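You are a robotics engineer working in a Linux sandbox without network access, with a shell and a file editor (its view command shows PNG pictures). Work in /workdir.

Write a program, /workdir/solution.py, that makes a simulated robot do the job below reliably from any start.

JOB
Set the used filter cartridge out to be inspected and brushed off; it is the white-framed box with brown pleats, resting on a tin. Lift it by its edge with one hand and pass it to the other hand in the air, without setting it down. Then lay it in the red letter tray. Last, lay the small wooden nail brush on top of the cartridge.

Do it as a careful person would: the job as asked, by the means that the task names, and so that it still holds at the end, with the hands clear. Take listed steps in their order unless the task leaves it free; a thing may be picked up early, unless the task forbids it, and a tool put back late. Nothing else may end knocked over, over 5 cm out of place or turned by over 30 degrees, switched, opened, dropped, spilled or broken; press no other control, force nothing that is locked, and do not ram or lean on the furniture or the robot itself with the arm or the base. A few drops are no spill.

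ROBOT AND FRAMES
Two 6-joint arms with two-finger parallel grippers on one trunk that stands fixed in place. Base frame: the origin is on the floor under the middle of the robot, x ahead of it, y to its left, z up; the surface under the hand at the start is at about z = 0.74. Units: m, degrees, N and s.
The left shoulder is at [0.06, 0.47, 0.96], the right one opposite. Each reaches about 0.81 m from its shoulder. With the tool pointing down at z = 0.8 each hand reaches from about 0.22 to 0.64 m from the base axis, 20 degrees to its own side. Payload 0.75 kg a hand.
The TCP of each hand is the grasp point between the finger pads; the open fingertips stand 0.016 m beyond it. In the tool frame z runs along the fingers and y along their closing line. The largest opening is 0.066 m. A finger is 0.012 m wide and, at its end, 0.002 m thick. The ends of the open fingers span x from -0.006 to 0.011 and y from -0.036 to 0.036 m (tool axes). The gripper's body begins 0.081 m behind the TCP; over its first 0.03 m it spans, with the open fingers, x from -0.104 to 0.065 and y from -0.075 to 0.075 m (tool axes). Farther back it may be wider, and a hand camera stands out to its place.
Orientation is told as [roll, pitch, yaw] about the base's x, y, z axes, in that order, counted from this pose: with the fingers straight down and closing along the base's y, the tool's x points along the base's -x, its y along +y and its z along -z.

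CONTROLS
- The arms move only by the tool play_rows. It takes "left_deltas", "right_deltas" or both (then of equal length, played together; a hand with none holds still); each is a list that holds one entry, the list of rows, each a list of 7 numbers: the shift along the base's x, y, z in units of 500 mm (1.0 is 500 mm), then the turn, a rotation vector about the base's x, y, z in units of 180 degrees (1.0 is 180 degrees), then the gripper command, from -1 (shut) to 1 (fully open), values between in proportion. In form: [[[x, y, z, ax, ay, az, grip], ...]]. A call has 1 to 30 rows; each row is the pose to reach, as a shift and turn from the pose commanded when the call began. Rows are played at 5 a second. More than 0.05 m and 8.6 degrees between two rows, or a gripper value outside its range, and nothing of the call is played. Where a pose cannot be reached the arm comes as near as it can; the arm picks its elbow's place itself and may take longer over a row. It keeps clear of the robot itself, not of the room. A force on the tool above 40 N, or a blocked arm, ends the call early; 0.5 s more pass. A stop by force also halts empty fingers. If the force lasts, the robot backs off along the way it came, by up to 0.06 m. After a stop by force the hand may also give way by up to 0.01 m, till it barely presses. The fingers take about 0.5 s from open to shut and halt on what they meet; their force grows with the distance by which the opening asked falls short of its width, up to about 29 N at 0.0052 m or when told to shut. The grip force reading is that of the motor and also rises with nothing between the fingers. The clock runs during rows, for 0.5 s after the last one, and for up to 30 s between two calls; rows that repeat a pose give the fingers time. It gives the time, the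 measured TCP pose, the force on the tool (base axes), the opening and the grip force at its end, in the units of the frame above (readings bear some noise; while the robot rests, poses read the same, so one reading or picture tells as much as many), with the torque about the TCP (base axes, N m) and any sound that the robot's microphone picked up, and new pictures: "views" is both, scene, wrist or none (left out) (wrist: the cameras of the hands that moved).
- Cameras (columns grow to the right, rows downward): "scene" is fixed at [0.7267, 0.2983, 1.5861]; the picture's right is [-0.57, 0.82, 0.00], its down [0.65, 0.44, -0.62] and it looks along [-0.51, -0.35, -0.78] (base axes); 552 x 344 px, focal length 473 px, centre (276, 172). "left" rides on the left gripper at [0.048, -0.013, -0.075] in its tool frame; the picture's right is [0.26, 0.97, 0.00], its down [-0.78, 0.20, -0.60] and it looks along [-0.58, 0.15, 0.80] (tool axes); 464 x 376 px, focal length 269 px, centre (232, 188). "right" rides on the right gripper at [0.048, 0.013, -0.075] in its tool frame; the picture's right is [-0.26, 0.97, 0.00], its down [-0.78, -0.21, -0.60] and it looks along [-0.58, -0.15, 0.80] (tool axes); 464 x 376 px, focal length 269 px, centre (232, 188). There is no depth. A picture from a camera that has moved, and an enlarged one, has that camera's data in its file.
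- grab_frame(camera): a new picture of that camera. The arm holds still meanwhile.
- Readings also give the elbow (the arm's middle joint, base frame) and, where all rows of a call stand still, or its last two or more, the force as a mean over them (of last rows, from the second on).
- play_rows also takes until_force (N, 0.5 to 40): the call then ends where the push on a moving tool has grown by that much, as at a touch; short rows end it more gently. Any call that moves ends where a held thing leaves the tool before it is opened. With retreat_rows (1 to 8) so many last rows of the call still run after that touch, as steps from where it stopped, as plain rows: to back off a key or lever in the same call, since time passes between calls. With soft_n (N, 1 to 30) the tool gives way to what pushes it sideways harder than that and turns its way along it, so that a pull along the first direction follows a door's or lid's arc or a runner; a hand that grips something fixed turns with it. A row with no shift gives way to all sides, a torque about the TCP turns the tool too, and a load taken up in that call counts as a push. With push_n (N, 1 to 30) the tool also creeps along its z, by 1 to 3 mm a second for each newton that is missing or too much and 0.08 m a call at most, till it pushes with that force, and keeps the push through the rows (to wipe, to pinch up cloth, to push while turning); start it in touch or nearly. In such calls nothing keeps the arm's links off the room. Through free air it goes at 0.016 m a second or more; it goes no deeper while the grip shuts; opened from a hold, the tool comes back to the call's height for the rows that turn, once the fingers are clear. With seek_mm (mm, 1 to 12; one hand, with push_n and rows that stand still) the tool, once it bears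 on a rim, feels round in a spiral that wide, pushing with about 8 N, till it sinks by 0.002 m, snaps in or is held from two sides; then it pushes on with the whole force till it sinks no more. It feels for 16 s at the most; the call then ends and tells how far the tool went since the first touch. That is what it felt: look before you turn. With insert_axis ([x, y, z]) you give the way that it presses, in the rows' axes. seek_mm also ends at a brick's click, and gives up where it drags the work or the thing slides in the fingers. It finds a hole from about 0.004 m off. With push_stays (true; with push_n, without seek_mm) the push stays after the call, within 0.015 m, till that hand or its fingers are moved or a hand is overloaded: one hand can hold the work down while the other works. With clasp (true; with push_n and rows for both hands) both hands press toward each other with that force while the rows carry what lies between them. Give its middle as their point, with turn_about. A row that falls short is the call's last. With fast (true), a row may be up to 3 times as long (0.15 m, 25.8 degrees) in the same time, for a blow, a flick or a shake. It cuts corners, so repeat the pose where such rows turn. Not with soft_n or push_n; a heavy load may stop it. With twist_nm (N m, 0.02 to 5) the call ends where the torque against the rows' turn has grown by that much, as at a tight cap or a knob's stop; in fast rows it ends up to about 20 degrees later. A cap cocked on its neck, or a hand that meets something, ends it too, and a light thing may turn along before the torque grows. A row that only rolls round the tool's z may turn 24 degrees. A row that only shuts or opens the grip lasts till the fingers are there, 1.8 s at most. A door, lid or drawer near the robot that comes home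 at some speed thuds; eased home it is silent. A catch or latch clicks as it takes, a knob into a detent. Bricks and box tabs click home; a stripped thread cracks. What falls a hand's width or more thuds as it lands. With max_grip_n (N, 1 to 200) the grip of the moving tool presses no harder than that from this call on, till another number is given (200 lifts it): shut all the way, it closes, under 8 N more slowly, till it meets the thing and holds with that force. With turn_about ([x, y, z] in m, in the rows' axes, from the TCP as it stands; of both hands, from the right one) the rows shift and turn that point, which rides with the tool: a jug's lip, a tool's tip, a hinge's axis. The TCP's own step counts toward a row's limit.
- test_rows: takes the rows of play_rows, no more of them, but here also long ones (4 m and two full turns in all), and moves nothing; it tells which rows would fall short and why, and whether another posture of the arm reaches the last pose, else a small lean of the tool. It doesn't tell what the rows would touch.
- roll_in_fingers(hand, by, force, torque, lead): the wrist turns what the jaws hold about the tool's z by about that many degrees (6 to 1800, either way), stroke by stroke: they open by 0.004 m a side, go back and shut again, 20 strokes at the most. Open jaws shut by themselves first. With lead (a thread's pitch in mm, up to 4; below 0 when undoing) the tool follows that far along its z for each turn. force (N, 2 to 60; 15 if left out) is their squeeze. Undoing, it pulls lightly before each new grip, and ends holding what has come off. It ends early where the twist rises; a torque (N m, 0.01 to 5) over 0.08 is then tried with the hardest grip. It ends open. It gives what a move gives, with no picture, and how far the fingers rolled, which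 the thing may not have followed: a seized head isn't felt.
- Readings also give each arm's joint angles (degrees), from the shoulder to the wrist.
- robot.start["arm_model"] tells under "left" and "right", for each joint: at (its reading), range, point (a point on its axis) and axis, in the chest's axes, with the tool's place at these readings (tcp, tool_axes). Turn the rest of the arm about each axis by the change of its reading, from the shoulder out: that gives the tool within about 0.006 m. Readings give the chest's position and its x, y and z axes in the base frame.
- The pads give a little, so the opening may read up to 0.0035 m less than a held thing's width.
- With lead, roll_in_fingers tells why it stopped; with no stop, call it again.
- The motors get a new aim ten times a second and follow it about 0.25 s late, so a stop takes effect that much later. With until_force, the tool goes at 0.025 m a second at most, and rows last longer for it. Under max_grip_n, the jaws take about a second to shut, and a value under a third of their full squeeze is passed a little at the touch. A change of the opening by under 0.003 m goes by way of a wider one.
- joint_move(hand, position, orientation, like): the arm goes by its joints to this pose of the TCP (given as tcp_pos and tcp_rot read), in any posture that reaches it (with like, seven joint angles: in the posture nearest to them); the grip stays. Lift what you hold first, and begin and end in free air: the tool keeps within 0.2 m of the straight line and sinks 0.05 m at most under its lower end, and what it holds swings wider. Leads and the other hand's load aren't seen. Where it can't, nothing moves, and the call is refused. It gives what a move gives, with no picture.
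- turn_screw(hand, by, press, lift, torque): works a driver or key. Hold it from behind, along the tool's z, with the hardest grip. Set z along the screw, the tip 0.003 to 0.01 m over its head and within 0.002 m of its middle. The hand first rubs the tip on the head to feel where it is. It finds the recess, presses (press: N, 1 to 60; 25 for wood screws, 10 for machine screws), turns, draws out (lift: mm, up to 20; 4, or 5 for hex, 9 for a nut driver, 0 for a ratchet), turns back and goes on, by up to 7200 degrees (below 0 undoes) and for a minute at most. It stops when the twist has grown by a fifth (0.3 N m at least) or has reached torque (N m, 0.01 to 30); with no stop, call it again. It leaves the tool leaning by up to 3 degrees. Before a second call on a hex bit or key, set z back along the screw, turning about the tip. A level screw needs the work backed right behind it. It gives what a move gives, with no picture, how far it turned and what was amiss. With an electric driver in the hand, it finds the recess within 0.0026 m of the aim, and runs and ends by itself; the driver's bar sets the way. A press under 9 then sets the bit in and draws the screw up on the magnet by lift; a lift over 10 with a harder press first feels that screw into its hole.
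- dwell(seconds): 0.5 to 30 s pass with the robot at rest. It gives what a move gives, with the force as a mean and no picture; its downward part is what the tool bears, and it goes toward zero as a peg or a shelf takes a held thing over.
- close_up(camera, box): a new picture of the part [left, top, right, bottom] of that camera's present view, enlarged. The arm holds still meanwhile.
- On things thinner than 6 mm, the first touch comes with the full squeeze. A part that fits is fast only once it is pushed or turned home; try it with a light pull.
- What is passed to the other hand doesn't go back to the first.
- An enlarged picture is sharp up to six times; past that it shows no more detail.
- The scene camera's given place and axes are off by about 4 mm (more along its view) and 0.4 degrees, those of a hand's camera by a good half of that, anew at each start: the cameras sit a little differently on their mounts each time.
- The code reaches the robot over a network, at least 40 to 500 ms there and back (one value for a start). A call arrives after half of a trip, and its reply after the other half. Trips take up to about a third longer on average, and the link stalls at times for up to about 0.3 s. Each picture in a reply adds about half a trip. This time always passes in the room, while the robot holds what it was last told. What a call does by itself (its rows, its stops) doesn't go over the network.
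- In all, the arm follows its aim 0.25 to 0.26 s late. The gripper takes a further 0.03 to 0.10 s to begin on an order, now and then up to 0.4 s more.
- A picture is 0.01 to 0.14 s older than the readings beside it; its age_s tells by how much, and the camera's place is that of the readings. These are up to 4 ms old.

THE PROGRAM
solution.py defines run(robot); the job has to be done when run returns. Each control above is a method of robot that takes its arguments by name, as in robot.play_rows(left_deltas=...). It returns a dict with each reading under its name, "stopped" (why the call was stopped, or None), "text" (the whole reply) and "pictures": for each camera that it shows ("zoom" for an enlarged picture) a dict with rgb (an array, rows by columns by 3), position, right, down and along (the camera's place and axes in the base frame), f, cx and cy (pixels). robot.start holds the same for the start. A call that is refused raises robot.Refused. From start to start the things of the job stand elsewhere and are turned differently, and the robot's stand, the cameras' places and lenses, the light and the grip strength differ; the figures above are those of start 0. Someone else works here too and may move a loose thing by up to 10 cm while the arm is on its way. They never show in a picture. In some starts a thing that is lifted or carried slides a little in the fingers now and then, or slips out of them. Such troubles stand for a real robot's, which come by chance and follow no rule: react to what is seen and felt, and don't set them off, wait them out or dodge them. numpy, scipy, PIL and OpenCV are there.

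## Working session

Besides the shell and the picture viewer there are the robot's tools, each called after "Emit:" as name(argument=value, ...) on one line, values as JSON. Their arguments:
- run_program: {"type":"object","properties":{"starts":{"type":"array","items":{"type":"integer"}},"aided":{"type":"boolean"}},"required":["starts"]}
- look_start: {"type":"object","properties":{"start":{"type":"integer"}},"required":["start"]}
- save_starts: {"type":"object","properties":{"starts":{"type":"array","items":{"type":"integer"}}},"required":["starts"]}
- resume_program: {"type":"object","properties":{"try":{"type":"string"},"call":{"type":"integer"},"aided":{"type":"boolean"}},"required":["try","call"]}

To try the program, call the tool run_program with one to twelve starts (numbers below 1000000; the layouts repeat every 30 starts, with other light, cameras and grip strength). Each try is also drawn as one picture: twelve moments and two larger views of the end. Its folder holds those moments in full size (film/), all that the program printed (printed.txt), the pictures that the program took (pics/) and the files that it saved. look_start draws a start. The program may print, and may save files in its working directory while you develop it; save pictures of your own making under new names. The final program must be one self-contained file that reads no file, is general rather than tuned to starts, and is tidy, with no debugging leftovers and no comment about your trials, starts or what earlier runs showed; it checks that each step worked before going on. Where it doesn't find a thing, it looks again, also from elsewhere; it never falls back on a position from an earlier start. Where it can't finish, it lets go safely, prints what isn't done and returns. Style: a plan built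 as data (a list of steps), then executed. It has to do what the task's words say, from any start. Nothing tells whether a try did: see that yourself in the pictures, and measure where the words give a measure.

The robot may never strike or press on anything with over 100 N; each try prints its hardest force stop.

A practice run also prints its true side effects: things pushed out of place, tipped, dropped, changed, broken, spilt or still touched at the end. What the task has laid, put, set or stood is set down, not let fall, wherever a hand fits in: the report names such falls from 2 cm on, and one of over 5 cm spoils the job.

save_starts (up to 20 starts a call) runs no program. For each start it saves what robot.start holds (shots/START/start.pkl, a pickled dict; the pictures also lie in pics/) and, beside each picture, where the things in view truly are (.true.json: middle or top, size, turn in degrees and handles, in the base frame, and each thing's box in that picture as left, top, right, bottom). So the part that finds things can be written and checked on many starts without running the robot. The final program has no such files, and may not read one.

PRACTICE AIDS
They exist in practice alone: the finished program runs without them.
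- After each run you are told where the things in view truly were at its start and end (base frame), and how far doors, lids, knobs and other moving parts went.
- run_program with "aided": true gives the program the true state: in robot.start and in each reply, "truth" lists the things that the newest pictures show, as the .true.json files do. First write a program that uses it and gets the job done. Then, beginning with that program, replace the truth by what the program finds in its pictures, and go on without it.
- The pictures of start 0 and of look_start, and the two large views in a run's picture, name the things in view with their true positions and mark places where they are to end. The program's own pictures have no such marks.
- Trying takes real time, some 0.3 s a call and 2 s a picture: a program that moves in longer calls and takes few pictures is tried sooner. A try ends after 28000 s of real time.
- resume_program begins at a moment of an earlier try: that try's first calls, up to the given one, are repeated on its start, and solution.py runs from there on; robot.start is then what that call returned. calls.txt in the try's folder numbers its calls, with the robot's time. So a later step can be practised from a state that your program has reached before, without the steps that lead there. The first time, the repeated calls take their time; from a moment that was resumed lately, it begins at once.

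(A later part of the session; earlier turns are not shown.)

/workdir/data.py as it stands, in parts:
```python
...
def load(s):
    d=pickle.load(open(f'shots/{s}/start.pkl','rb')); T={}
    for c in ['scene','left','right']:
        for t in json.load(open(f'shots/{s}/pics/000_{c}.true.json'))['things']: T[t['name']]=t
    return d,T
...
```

View /workdir/runs/006_start3/film.png

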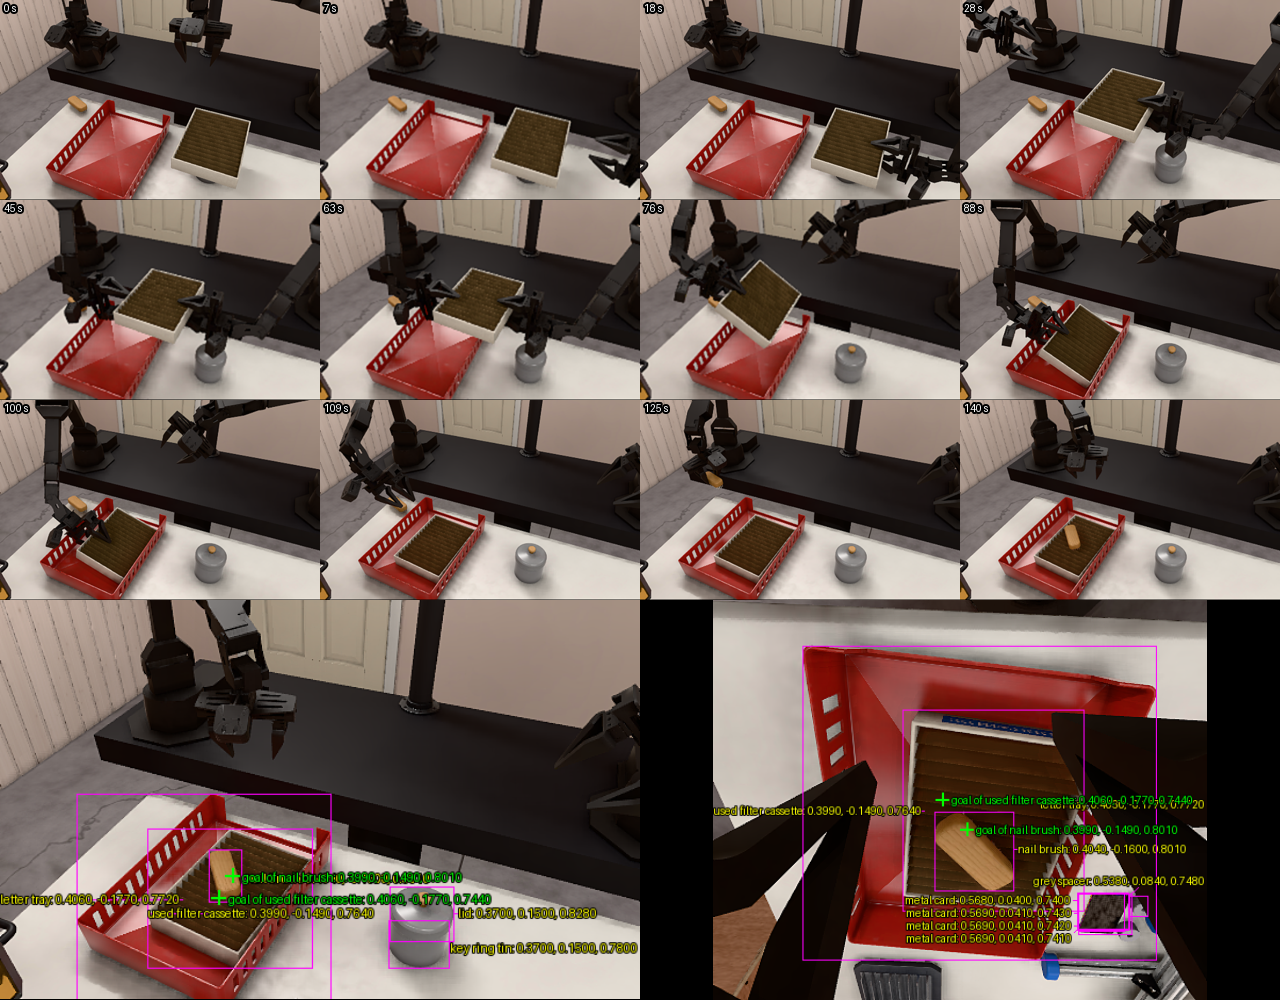

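```bash
cd /workdir && cat mont.py data.py kin.py; ls runs/006_start0; python3 mont.py v/a.png 4 0.8 runs/006_start1/d0{30,35,42,44,46,49,55,58,64,69,72,79}.jpg; python3 mont.py v/b.png 4 0.8 runs/006_start0/d0{05,08,34,36,41,57,64,71,72,76,80,85}.jpg
```

```text
import sys,cv2,numpy as np
def mont(files,cols,out,scale=1,labels=None):
    ims=[cv2.imread(f) if isinstance(f,str) else f for f in files]
    h=max(i.shape[0] for i in ims); w=max(i.shape[1] for i in ims)
    rows=(len(ims)+cols-1)//cols
    M=np.zeros((rows*h,cols*w,3),np.uint8)
    for k,i in enumerate(ims):
        r,c=divmod(k,cols); M[r*h:r*h+i.shape[0],c*w:c*w+i.shape[1]]=i
        lab=labels[k] if labels else (files[k][-28:] if isinstance(files[k],str) else str(k))
        cv2.putText(M,str(lab),(c*w+3,r*h+14),0,0.45,(0,255,255),1)
    if scale!=1: M=cv2.resize(M,None,fx=scale,fy=scale,interpolation=cv2.INTER_AREA if scale<1 else cv2.INTER_CUBIC)
    cv2.imwrite(out,M)
if __name__=='__main__':
    mont(sys.argv[4:],int(sys.argv[2]),sys.argv[1],float(sys.argv[3]))
import json,pickle,numpy as np,cv2
from scipy.spatial.transform import Rotation as Rot
np.set_printoptions(precision=4,suppress=True,linewidth=170)
def load(s):
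    d=pickle.load(open(f'shots/{s}/start.pkl','rb')); T={}
    for c in ['scene','left','right']:
        for t in json.load(open(f'shots/{s}/pics/000_{c}.true.json'))['things']: T[t['name']]=t
    return d,T
def pic(path):
    P={k:(np.array(v) if isinstance(v,list) else v) for k,v in json.load(open(path.replace('.png','.json'))).items()}
    P['rgb']=cv2.imread(path)[...,::-1].copy(); return P
def proj(P,p):
    d=np.asarray(p)-P['position']; z=d@P['along']
    return np.stack([P['cx']+P['f']*(d@P['right'])/z,P['cy']+P['f']*(d@P['down'])/z],-1)
def Rz(a): return Rot.from_euler('z',a,degrees=True).as_matrix()
from data import *
exec(open('dev/see.py').read())
M=load(0)[0]['arm_model']; IDX=[0,1,3,4,5,6]
def fk(side,q):
    m=M[side]; T=Pose([0,0,0])
    for i,j in enumerate(IDX):
        R=turn(np.array(m['axis'][j])/np.linalg.norm(m['axis'][j]),q[i]-m['at'][j]); p=np.array(m['point'][j]); T=T@Pose(p-R@p,R)
    return Pose([0,0,.96])@T@Pose(m['tcp'],Rot.from_matrix(np.array(m['tool_axes']).T).as_matrix())
def ik(side,T,q0):
    r=least_squares(lambda q:np.r_[fk(side,q).p-T.p,0.2*fk(side,q).rotvec_to(T)],q0,xtol=1e-6); return r.x,np.abs(r.fun).max()
def axes(side,h,d):
    h,d=np.radians([h,d]); z=np.array([np.cos(h)*np.cos(d),np.sin(h)*np.cos(d),-np.sin(d)]); up=np.array([np.cos(h)*np.sin(d),np.sin(h)*np.sin(d),np.cos(d)])
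    y=up if side=='right' else -up
    return np.c_[np.cross(y,z),y,z]
def trace(side,poses):
    q=np.array(M[side]['at'])[IDX]; A=fk(side,q)
    for name,B in poses:
        qs=[]
        for t in np.linspace(0,1,9)[1:]:
            q,e=ik(side,A.moved((B.p-A.p)*t,A.rotvec_to(B)*t),q); qs.append(q)
        print(side,name,B.p.round(2),q.round(0),'min|q6| %.0f'%np.abs(np.array(qs)[:,4]).min(),'err' if e>1e-3 else ''); A=B
def look(side,c,h,d,dist):
    R=axes(side,h,d); s=1 if side=='left' else -1
    return Pose(np.array(c)-dist*R@[-.577,.153*s,.802]-R@[.047,-.013*s,-.075],R)
def grasp(side,c,h,off): R=axes(side,h,0); return Pose(np.array(c)-off*R[:,2],R)
if __name__=='__main__':
  for c in ([.37,.1,.87],[.37,.2,.87],[.52,.3,.87]):
    trace('left',[('look',look('left',c,-90,40,.27)),('pre',grasp('left',c,-90,.13)),('grasp',grasp('left',c,-90,.06)),('ho',grasp('left',[.38,0,.94],-90,.06)),('ho2',grasp('left',[.36,0,.94],-135,.06)),('back',grasp('left',[.36,0,.94],-135,.14)),('watch',look('left',[.41,-.15,.8],-90,45,.38))])
  for H,h,off in (([.38,0,.94],90,.06),([.36,0,.94],135,.085)):
    trace('right',[('look',look('right',H,h,40,.27)),('pre',grasp('right',H,h,off+.07)),('grasp',grasp('right',H,h,off)),('tilt',Pose([.41,-.17,.87],axes('right',90,33))),('rel',Pose([.41,-.19,.80],axes('right',90,50))),('rel',Pose([.48,-.0,.80],axes('right',97,50)))])
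calls.txt
d001.jpg
d002.jpg
d005.jpg
d008.jpg
d011.jpg
d014.jpg
d016.jpg
d020.jpg
d023.jpg
d034.jpg
d036.jpg
d041.jpg
d046.jpg
d051.jpg
d054.jpg
d057.jpg
d061.jpg
d064.jpg
d071.jpg
d072.jpg
d076.jpg
d079.jpg
d080.jpg
d085.jpg
film
film.png
k005.pkl
k008.pkl
k011.pkl
k014.pkl
k016.pkl
k020.pkl
k023.pkl
k034.pkl
k036.pkl
k041.pkl
k046.pkl
k051.pkl
k054.pkl
k057.pkl
k061.pkl
k064.pkl
k072.pkl
k079.pkl
k085.pkl
model.pkl
moves.pkl
pics
printed.txt
solution.py
```

View /workdir/v/a.png

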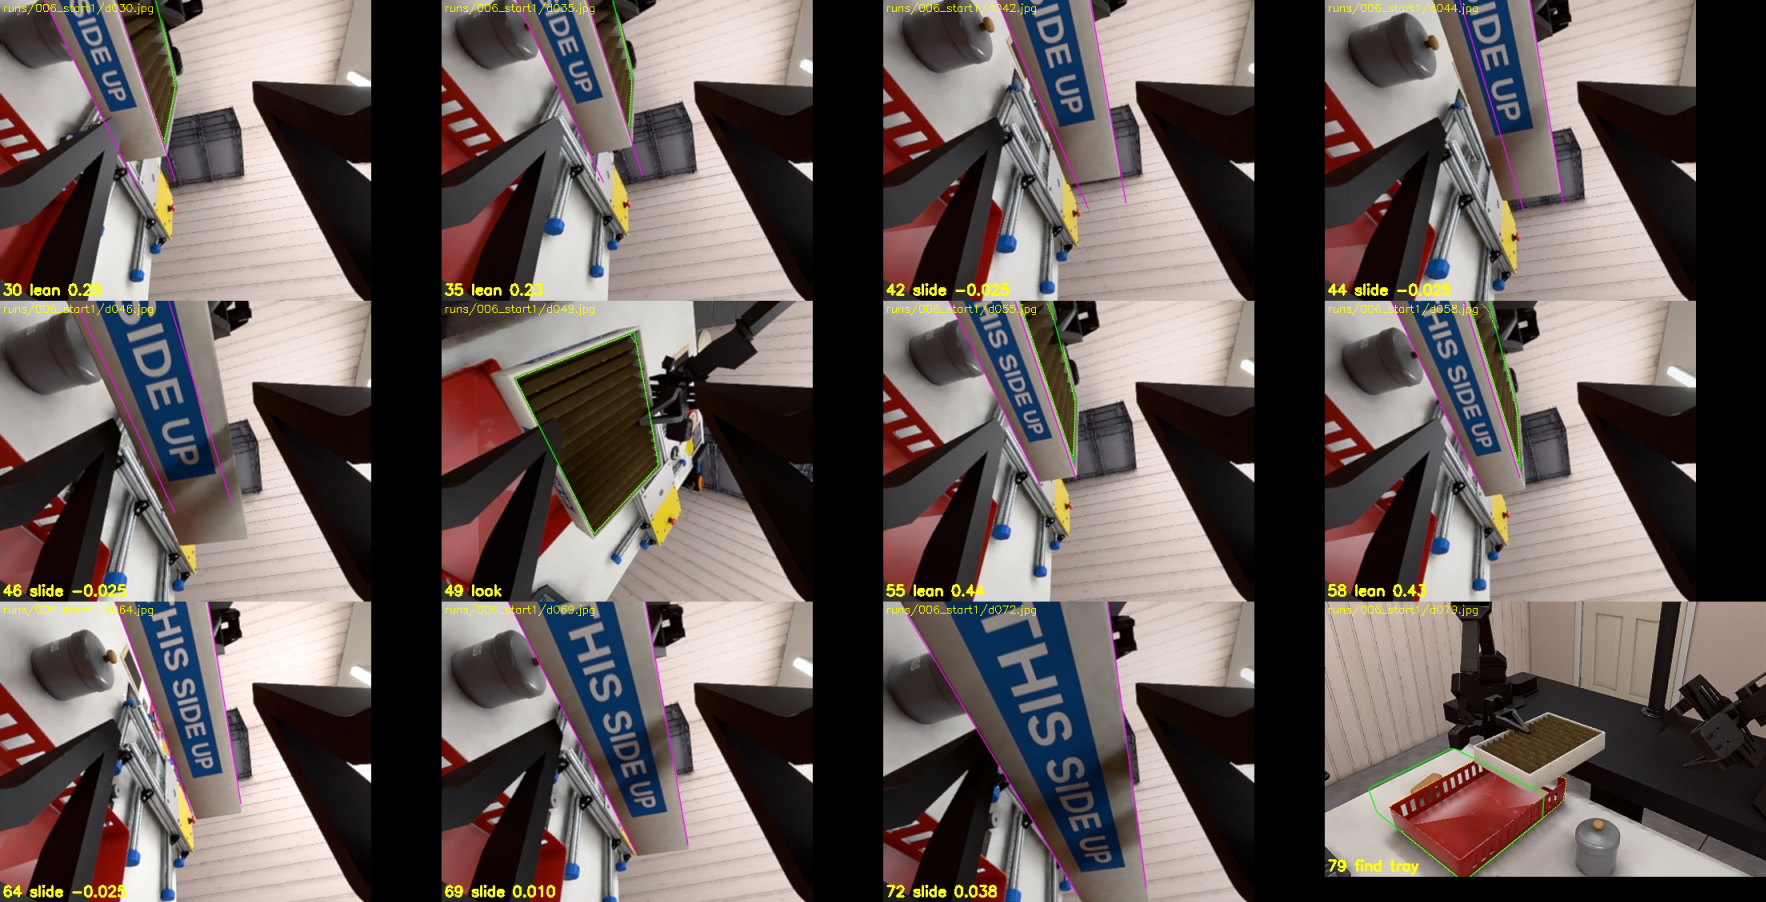

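View /workdir/v/b.png

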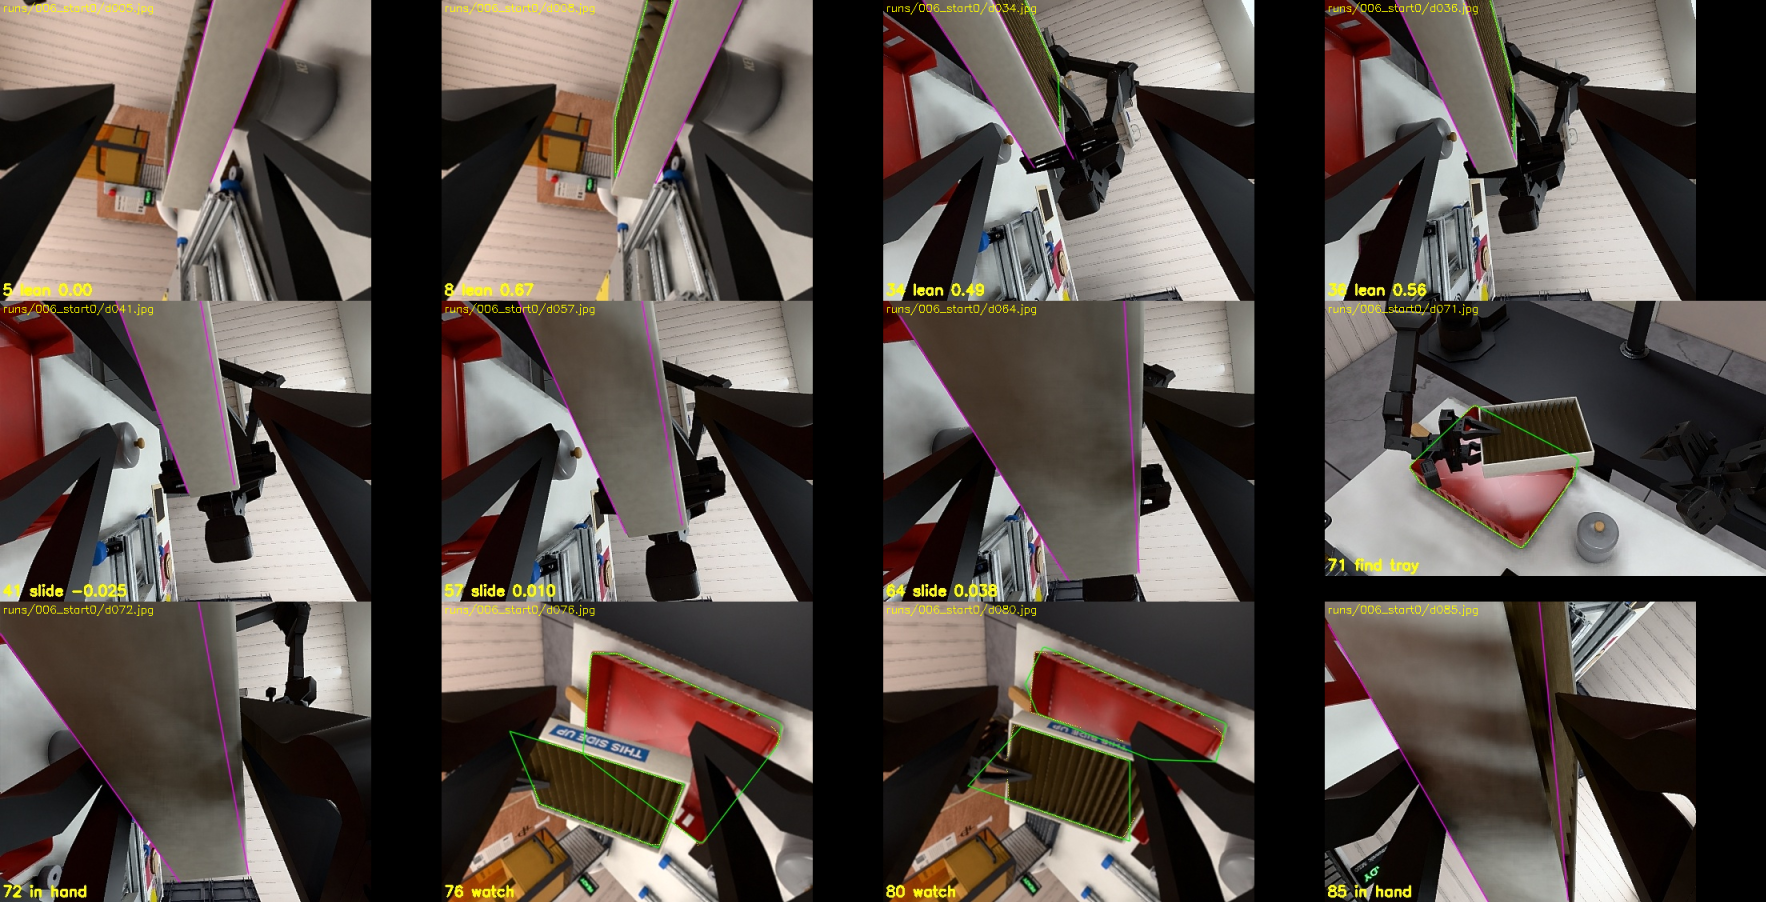

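```bash
cd /workdir && ls runs/006_start0/pics | head -50 | tr '\n' ' '; python3 mont.py v/a.png 3 1.3 runs/006_start0/pics/0{41,46,72}_right.png runs/006_start0/d0{41,46,72}.jpg
```

```text
000_left.json 000_left.png 000_right.json 000_right.png 000_scene.json 000_scene.png 001_scene.json 001_scene.png 002_scene.json 002_scene.png 006_left.json 006_left.png 009_left.json 009_left.png 013_left.json 013_left.png 016_left.json 016_left.png 019_left.json 019_left.png 024_left.json 024_left.png 027_left.json 027_left.png 030_scene.json 030_scene.png 032_scene.json 032_scene.png 036_scene.json 036_scene.png 041_right.json 041_right.png 043_right.json 043_right.png 049_right.json 049_right.png 055_right.json 055_right.png 061_right.json 061_right.png 065_right.json 065_right.png 068_right.json 068_right.png 073_right.json 073_right.png 076_right.json 076_right.png 079_scene.json 079_scene.png [ WARN:0@0.012] global loadsave.cpp:275 findDecoder imread_('runs/006_start0/pics/046_right.png'): can't open/read file: check file path/integrity
[ WARN:0@0.012] global loadsave.cpp:275 findDecoder imread_('runs/006_start0/pics/072_right.png'): can't open/read file: check file path/integrity
Traceback (most recent call last):
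  File "/workdir/mont.py", line 14, in <module>
    mont(sys.argv[4:],int(sys.argv[2]),sys.argv[1],float(sys.argv[3]))
    ~~~~^^^^^^^^^^^^^^^^^^^^^^^^^^^^^^^^^^^^^^^^^^^^^^^^^^^^^^^^^^^^^^
  File "/workdir/mont.py", line 4, in mont
    h=max(i.shape[0] for i in ims); w=max(i.shape[1] for i in ims)
  File "/workdir/mont.py", line 4, in <genexpr>
    h=max(i.shape[0] for i in ims); w=max(i.shape[1] for i in ims)
          ^^^^^^^
AttributeError: 'NoneType' object has no attribute 'shape'
```

View /workdir/v/a.png

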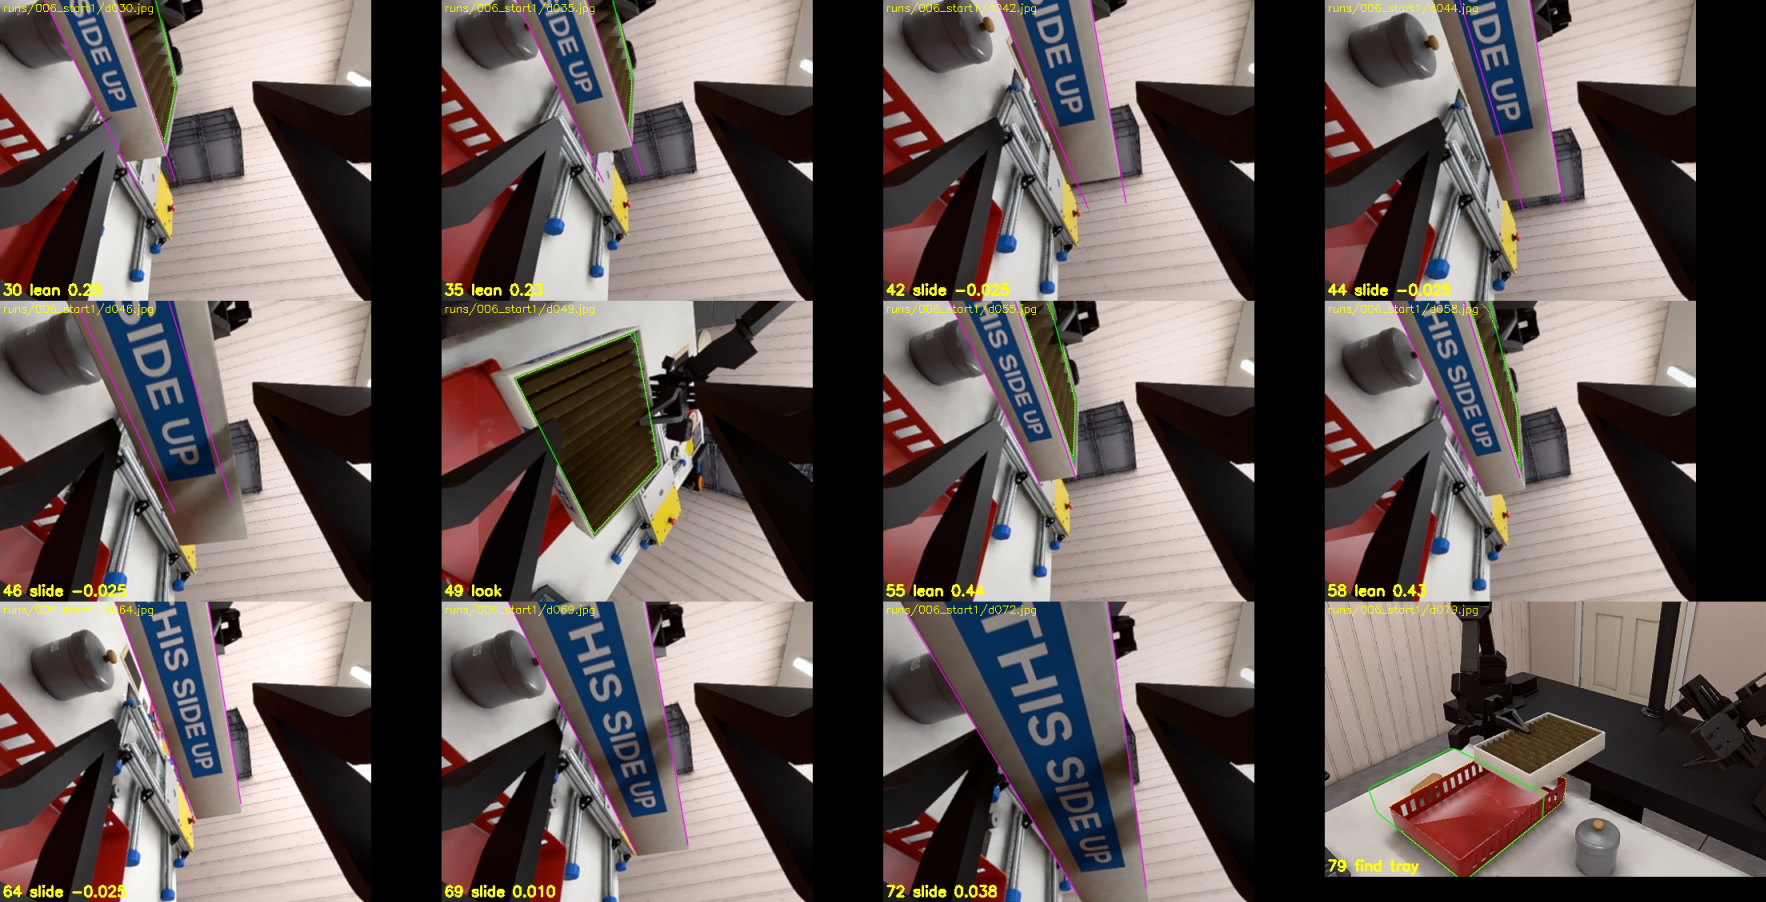

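```bash
cd /workdir && ls runs/006_start0/pics/*right.png | tr '\n' ' '; python3 mont.py v/a.png 3 1.3 runs/006_start0/pics/0{49,55,76}_right.png runs/006_start0/d0{41,46,64}.jpg
```

```text
runs/006_start0/pics/000_right.png runs/006_start0/pics/041_right.png runs/006_start0/pics/043_right.png runs/006_start0/pics/049_right.png runs/006_start0/pics/055_right.png runs/006_start0/pics/061_right.png runs/006_start0/pics/065_right.png runs/006_start0/pics/068_right.png runs/006_start0/pics/073_right.png runs/006_start0/pics/076_right.png runs/006_start0/pics/085_right.png runs/006_start0/pics/093_right.png runs/006_start0/pics/100_right.png 
```

View /workdir/v/a.png

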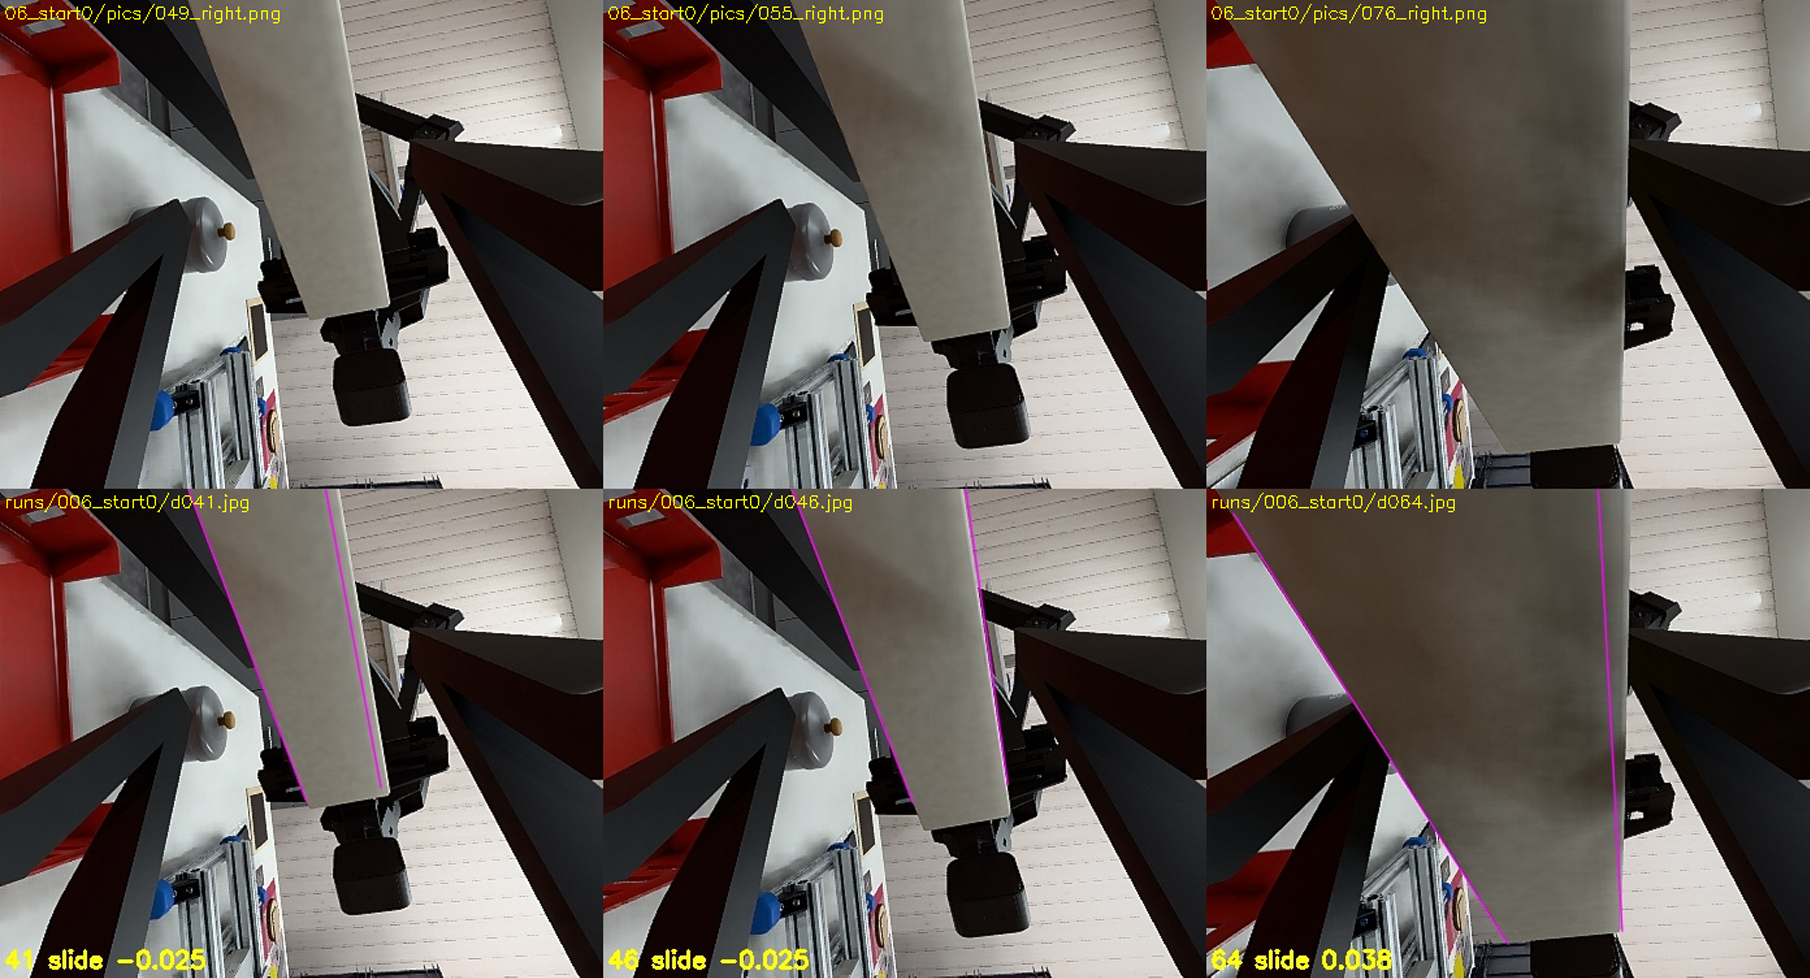

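```bash
cd /workdir && cat > t6.py <<'E'
from data import *
for s in range(40):
    d,T=load(s); P=d['pictures']['scene']
    print(s,np.round(P['position'],2),np.round(P['along'],2),round(P['f']),P['rgb'].shape[:2],'| L',round(d['pictures']['left']['f']),'R',round(d['pictures']['right']['f']), T['letter tray']['centre'][:2],T['letter tray']['yaw'])
E
python3 t6.py; python3 mont.py v/a.png 6 0.55 $(for s in $(seq 4 39); do echo shots/$s/pics/000_scene.png; done)
```

```text
0 [0.73 0.3  1.59] [-0.51 -0.35 -0.78] 473 (344, 552) | L 269 R 269 [0.353, -0.103] -179.0
1 [0.88 0.44 1.35] [-0.67 -0.56 -0.48] 473 (344, 552) | L 269 R 269 [0.41, -0.15] -90.0
2 [ 0.77 -0.6   1.44] [-0.52  0.57 -0.64] 347 (344, 552) | L 269 R 269 [0.388, -0.079] 88.0
3 [0.92 0.21 1.43] [-0.73 -0.29 -0.62] 472 (344, 552) | L 269 R 269 [0.41, -0.15] -90.0
4 [0.61 0.47 1.55] [-0.34 -0.6  -0.72] 473 (344, 552) | L 269 R 269 [0.46, -0.15] -90.0
5 [0.97 0.25 1.88] [-0.58 -0.27 -0.77] 473 (344, 552) | L 269 R 269 [0.41, -0.2] -90.0
6 [ 0.67 -0.74  1.48] [-0.39  0.64 -0.66] 333 (344, 552) | L 269 R 269 [0.41, -0.2] -90.0
7 [ 0.64 -0.63  1.55] [-0.42  0.55 -0.72] 338 (344, 552) | L 269 R 269 [0.41, -0.15] -90.0
8 [0.23 0.4  1.62] [ 0.05 -0.56 -0.83] 353 (344, 552) | L 269 R 269 [0.41, -0.15] -90.0
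9 [ 0.84 -0.68  1.87] [-0.45  0.45 -0.77] 462 (344, 552) | L 269 R 269 [0.41, -0.15] -90.0
10 [1.28 0.24 1.62] [-0.77 -0.25 -0.58] 473 (344, 552) | L 269 R 269 [0.41, -0.15] -90.0
11 [0.81 0.37 1.46] [-0.63 -0.49 -0.6 ] 473 (344, 552) | L 269 R 269 [0.41, -0.15] -90.0
12 [0.98 0.02 1.46] [-0.75 -0.11 -0.65] 437 (344, 552) | L 269 R 269 [0.41, -0.15] -90.0
13 [1.12 0.27 1.77] [-0.67 -0.29 -0.68] 473 (344, 552) | L 269 R 269 [0.41, -0.2] -90.0
14 [0.98 0.27 1.46] [-0.7  -0.36 -0.62] 473 (344, 552) | L 269 R 269 [0.46, -0.15] -90.0
15 [ 0.85 -0.35  1.62] [-0.53  0.29 -0.79] 344 (344, 552) | L 269 R 269 [0.388, -0.146] -96.0
16 [ 0.6  -0.78  1.38] [-0.35  0.74 -0.58] 343 (344, 552) | L 269 R 269 [0.41, -0.15] -90.0
17 [ 0.76 -0.43  1.59] [-0.48  0.37 -0.8 ] 318 (344, 552) | L 269 R 269 [0.46, -0.15] -90.0
18 [ 0.82 -0.25  1.63] [-0.56  0.18 -0.81] 354 (344, 552) | L 269 R 269 [0.41, -0.15] -90.0
19 [ 0.58 -0.75  1.42] [-0.39  0.69 -0.61] 356 (344, 552) | L 269 R 269 [0.41, -0.15] -90.0
20 [0.71 0.31 1.6 ] [-0.49 -0.39 -0.78] 452 (344, 552) | L 269 R 269 [0.46, -0.15] -90.0
21 [0.81 0.29 1.56] [-0.56 -0.39 -0.74] 473 (344, 552) | L 269 R 269 [0.384, -0.135] -4.0
22 [0.76 0.31 1.6 ] [-0.54 -0.37 -0.75] 473 (344, 552) | L 269 R 269 [0.46, -0.15] -90.0
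23 [ 0.84 -0.56  1.56] [-0.53  0.42 -0.74] 359 (344, 552) | L 269 R 269 [0.46, -0.2] -90.0
24 [ 0.87 -0.65  1.39] [-0.6   0.55 -0.58] 346 (344, 552) | L 269 R 269 [0.41, -0.15] -90.0
25 [0.95 0.01 1.54] [-0.66 -0.09 -0.74] 432 (344, 552) | L 269 R 269 [0.46, -0.15] -90.0
26 [0.55 0.37 1.63] [-0.28 -0.53 -0.8 ] 473 (344, 552) | L 269 R 269 [0.46, -0.2] -90.0
27 [ 0.84 -0.67  1.4 ] [-0.58  0.57 -0.58] 359 (344, 552) | L 269 R 269 [0.41, -0.15] -90.0
28 [0.82 0.77 1.82] [-0.36 -0.59 -0.72] 473 (344, 552) | L 269 R 269 [0.48, 0.054] -173.0
29 [0.93 0.35 1.41] [-0.69 -0.46 -0.56] 473 (344, 552) | L 269 R 269 [0.41, -0.15] -90.0
30 [ 0.72 -0.37  1.61] [-0.51  0.35 -0.79] 356 (344, 552) | L 269 R 269 [0.353, -0.103] -179.0
31 [ 0.84 -0.6   1.35] [-0.6   0.57 -0.56] 352 (344, 552) | L 269 R 269 [0.41, -0.15] -90.0
32 [0.56 0.54 1.52] [-0.32 -0.64 -0.7 ] 454 (344, 552) | L 269 R 269 [0.388, -0.079] 88.0
33 [0.97 0.17 1.38] [-0.78 -0.26 -0.57] 473 (344, 552) | L 269 R 269 [0.41, -0.15] -90.0
34 [0.67 0.38 1.6 ] [-0.42 -0.49 -0.77] 473 (344, 552) | L 269 R 269 [0.46, -0.15] -90.0
35 [ 0.83 -0.16  1.62] [-0.57  0.03 -0.82] 396 (344, 552) | L 269 R 269 [0.41, -0.2] -90.0
36 [0.91 0.16 1.54] [-0.66 -0.28 -0.7 ] 473 (344, 552) | L 269 R 269 [0.41, -0.2] -90.0
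37 [1.01 0.36 1.84] [-0.6  -0.34 -0.73] 473 (344, 552) | L 269 R 269 [0.41, -0.15] -90.0
38 [0.71 0.51 1.37] [-0.59 -0.63 -0.5 ] 473 (344, 552) | L 269 R 269 [0.41, -0.15] -90.0
39 [0.81 0.41 1.46] [-0.62 -0.52 -0.59] 473 (344, 552) | L 269 R 269 [0.41, -0.15] -90.0
```

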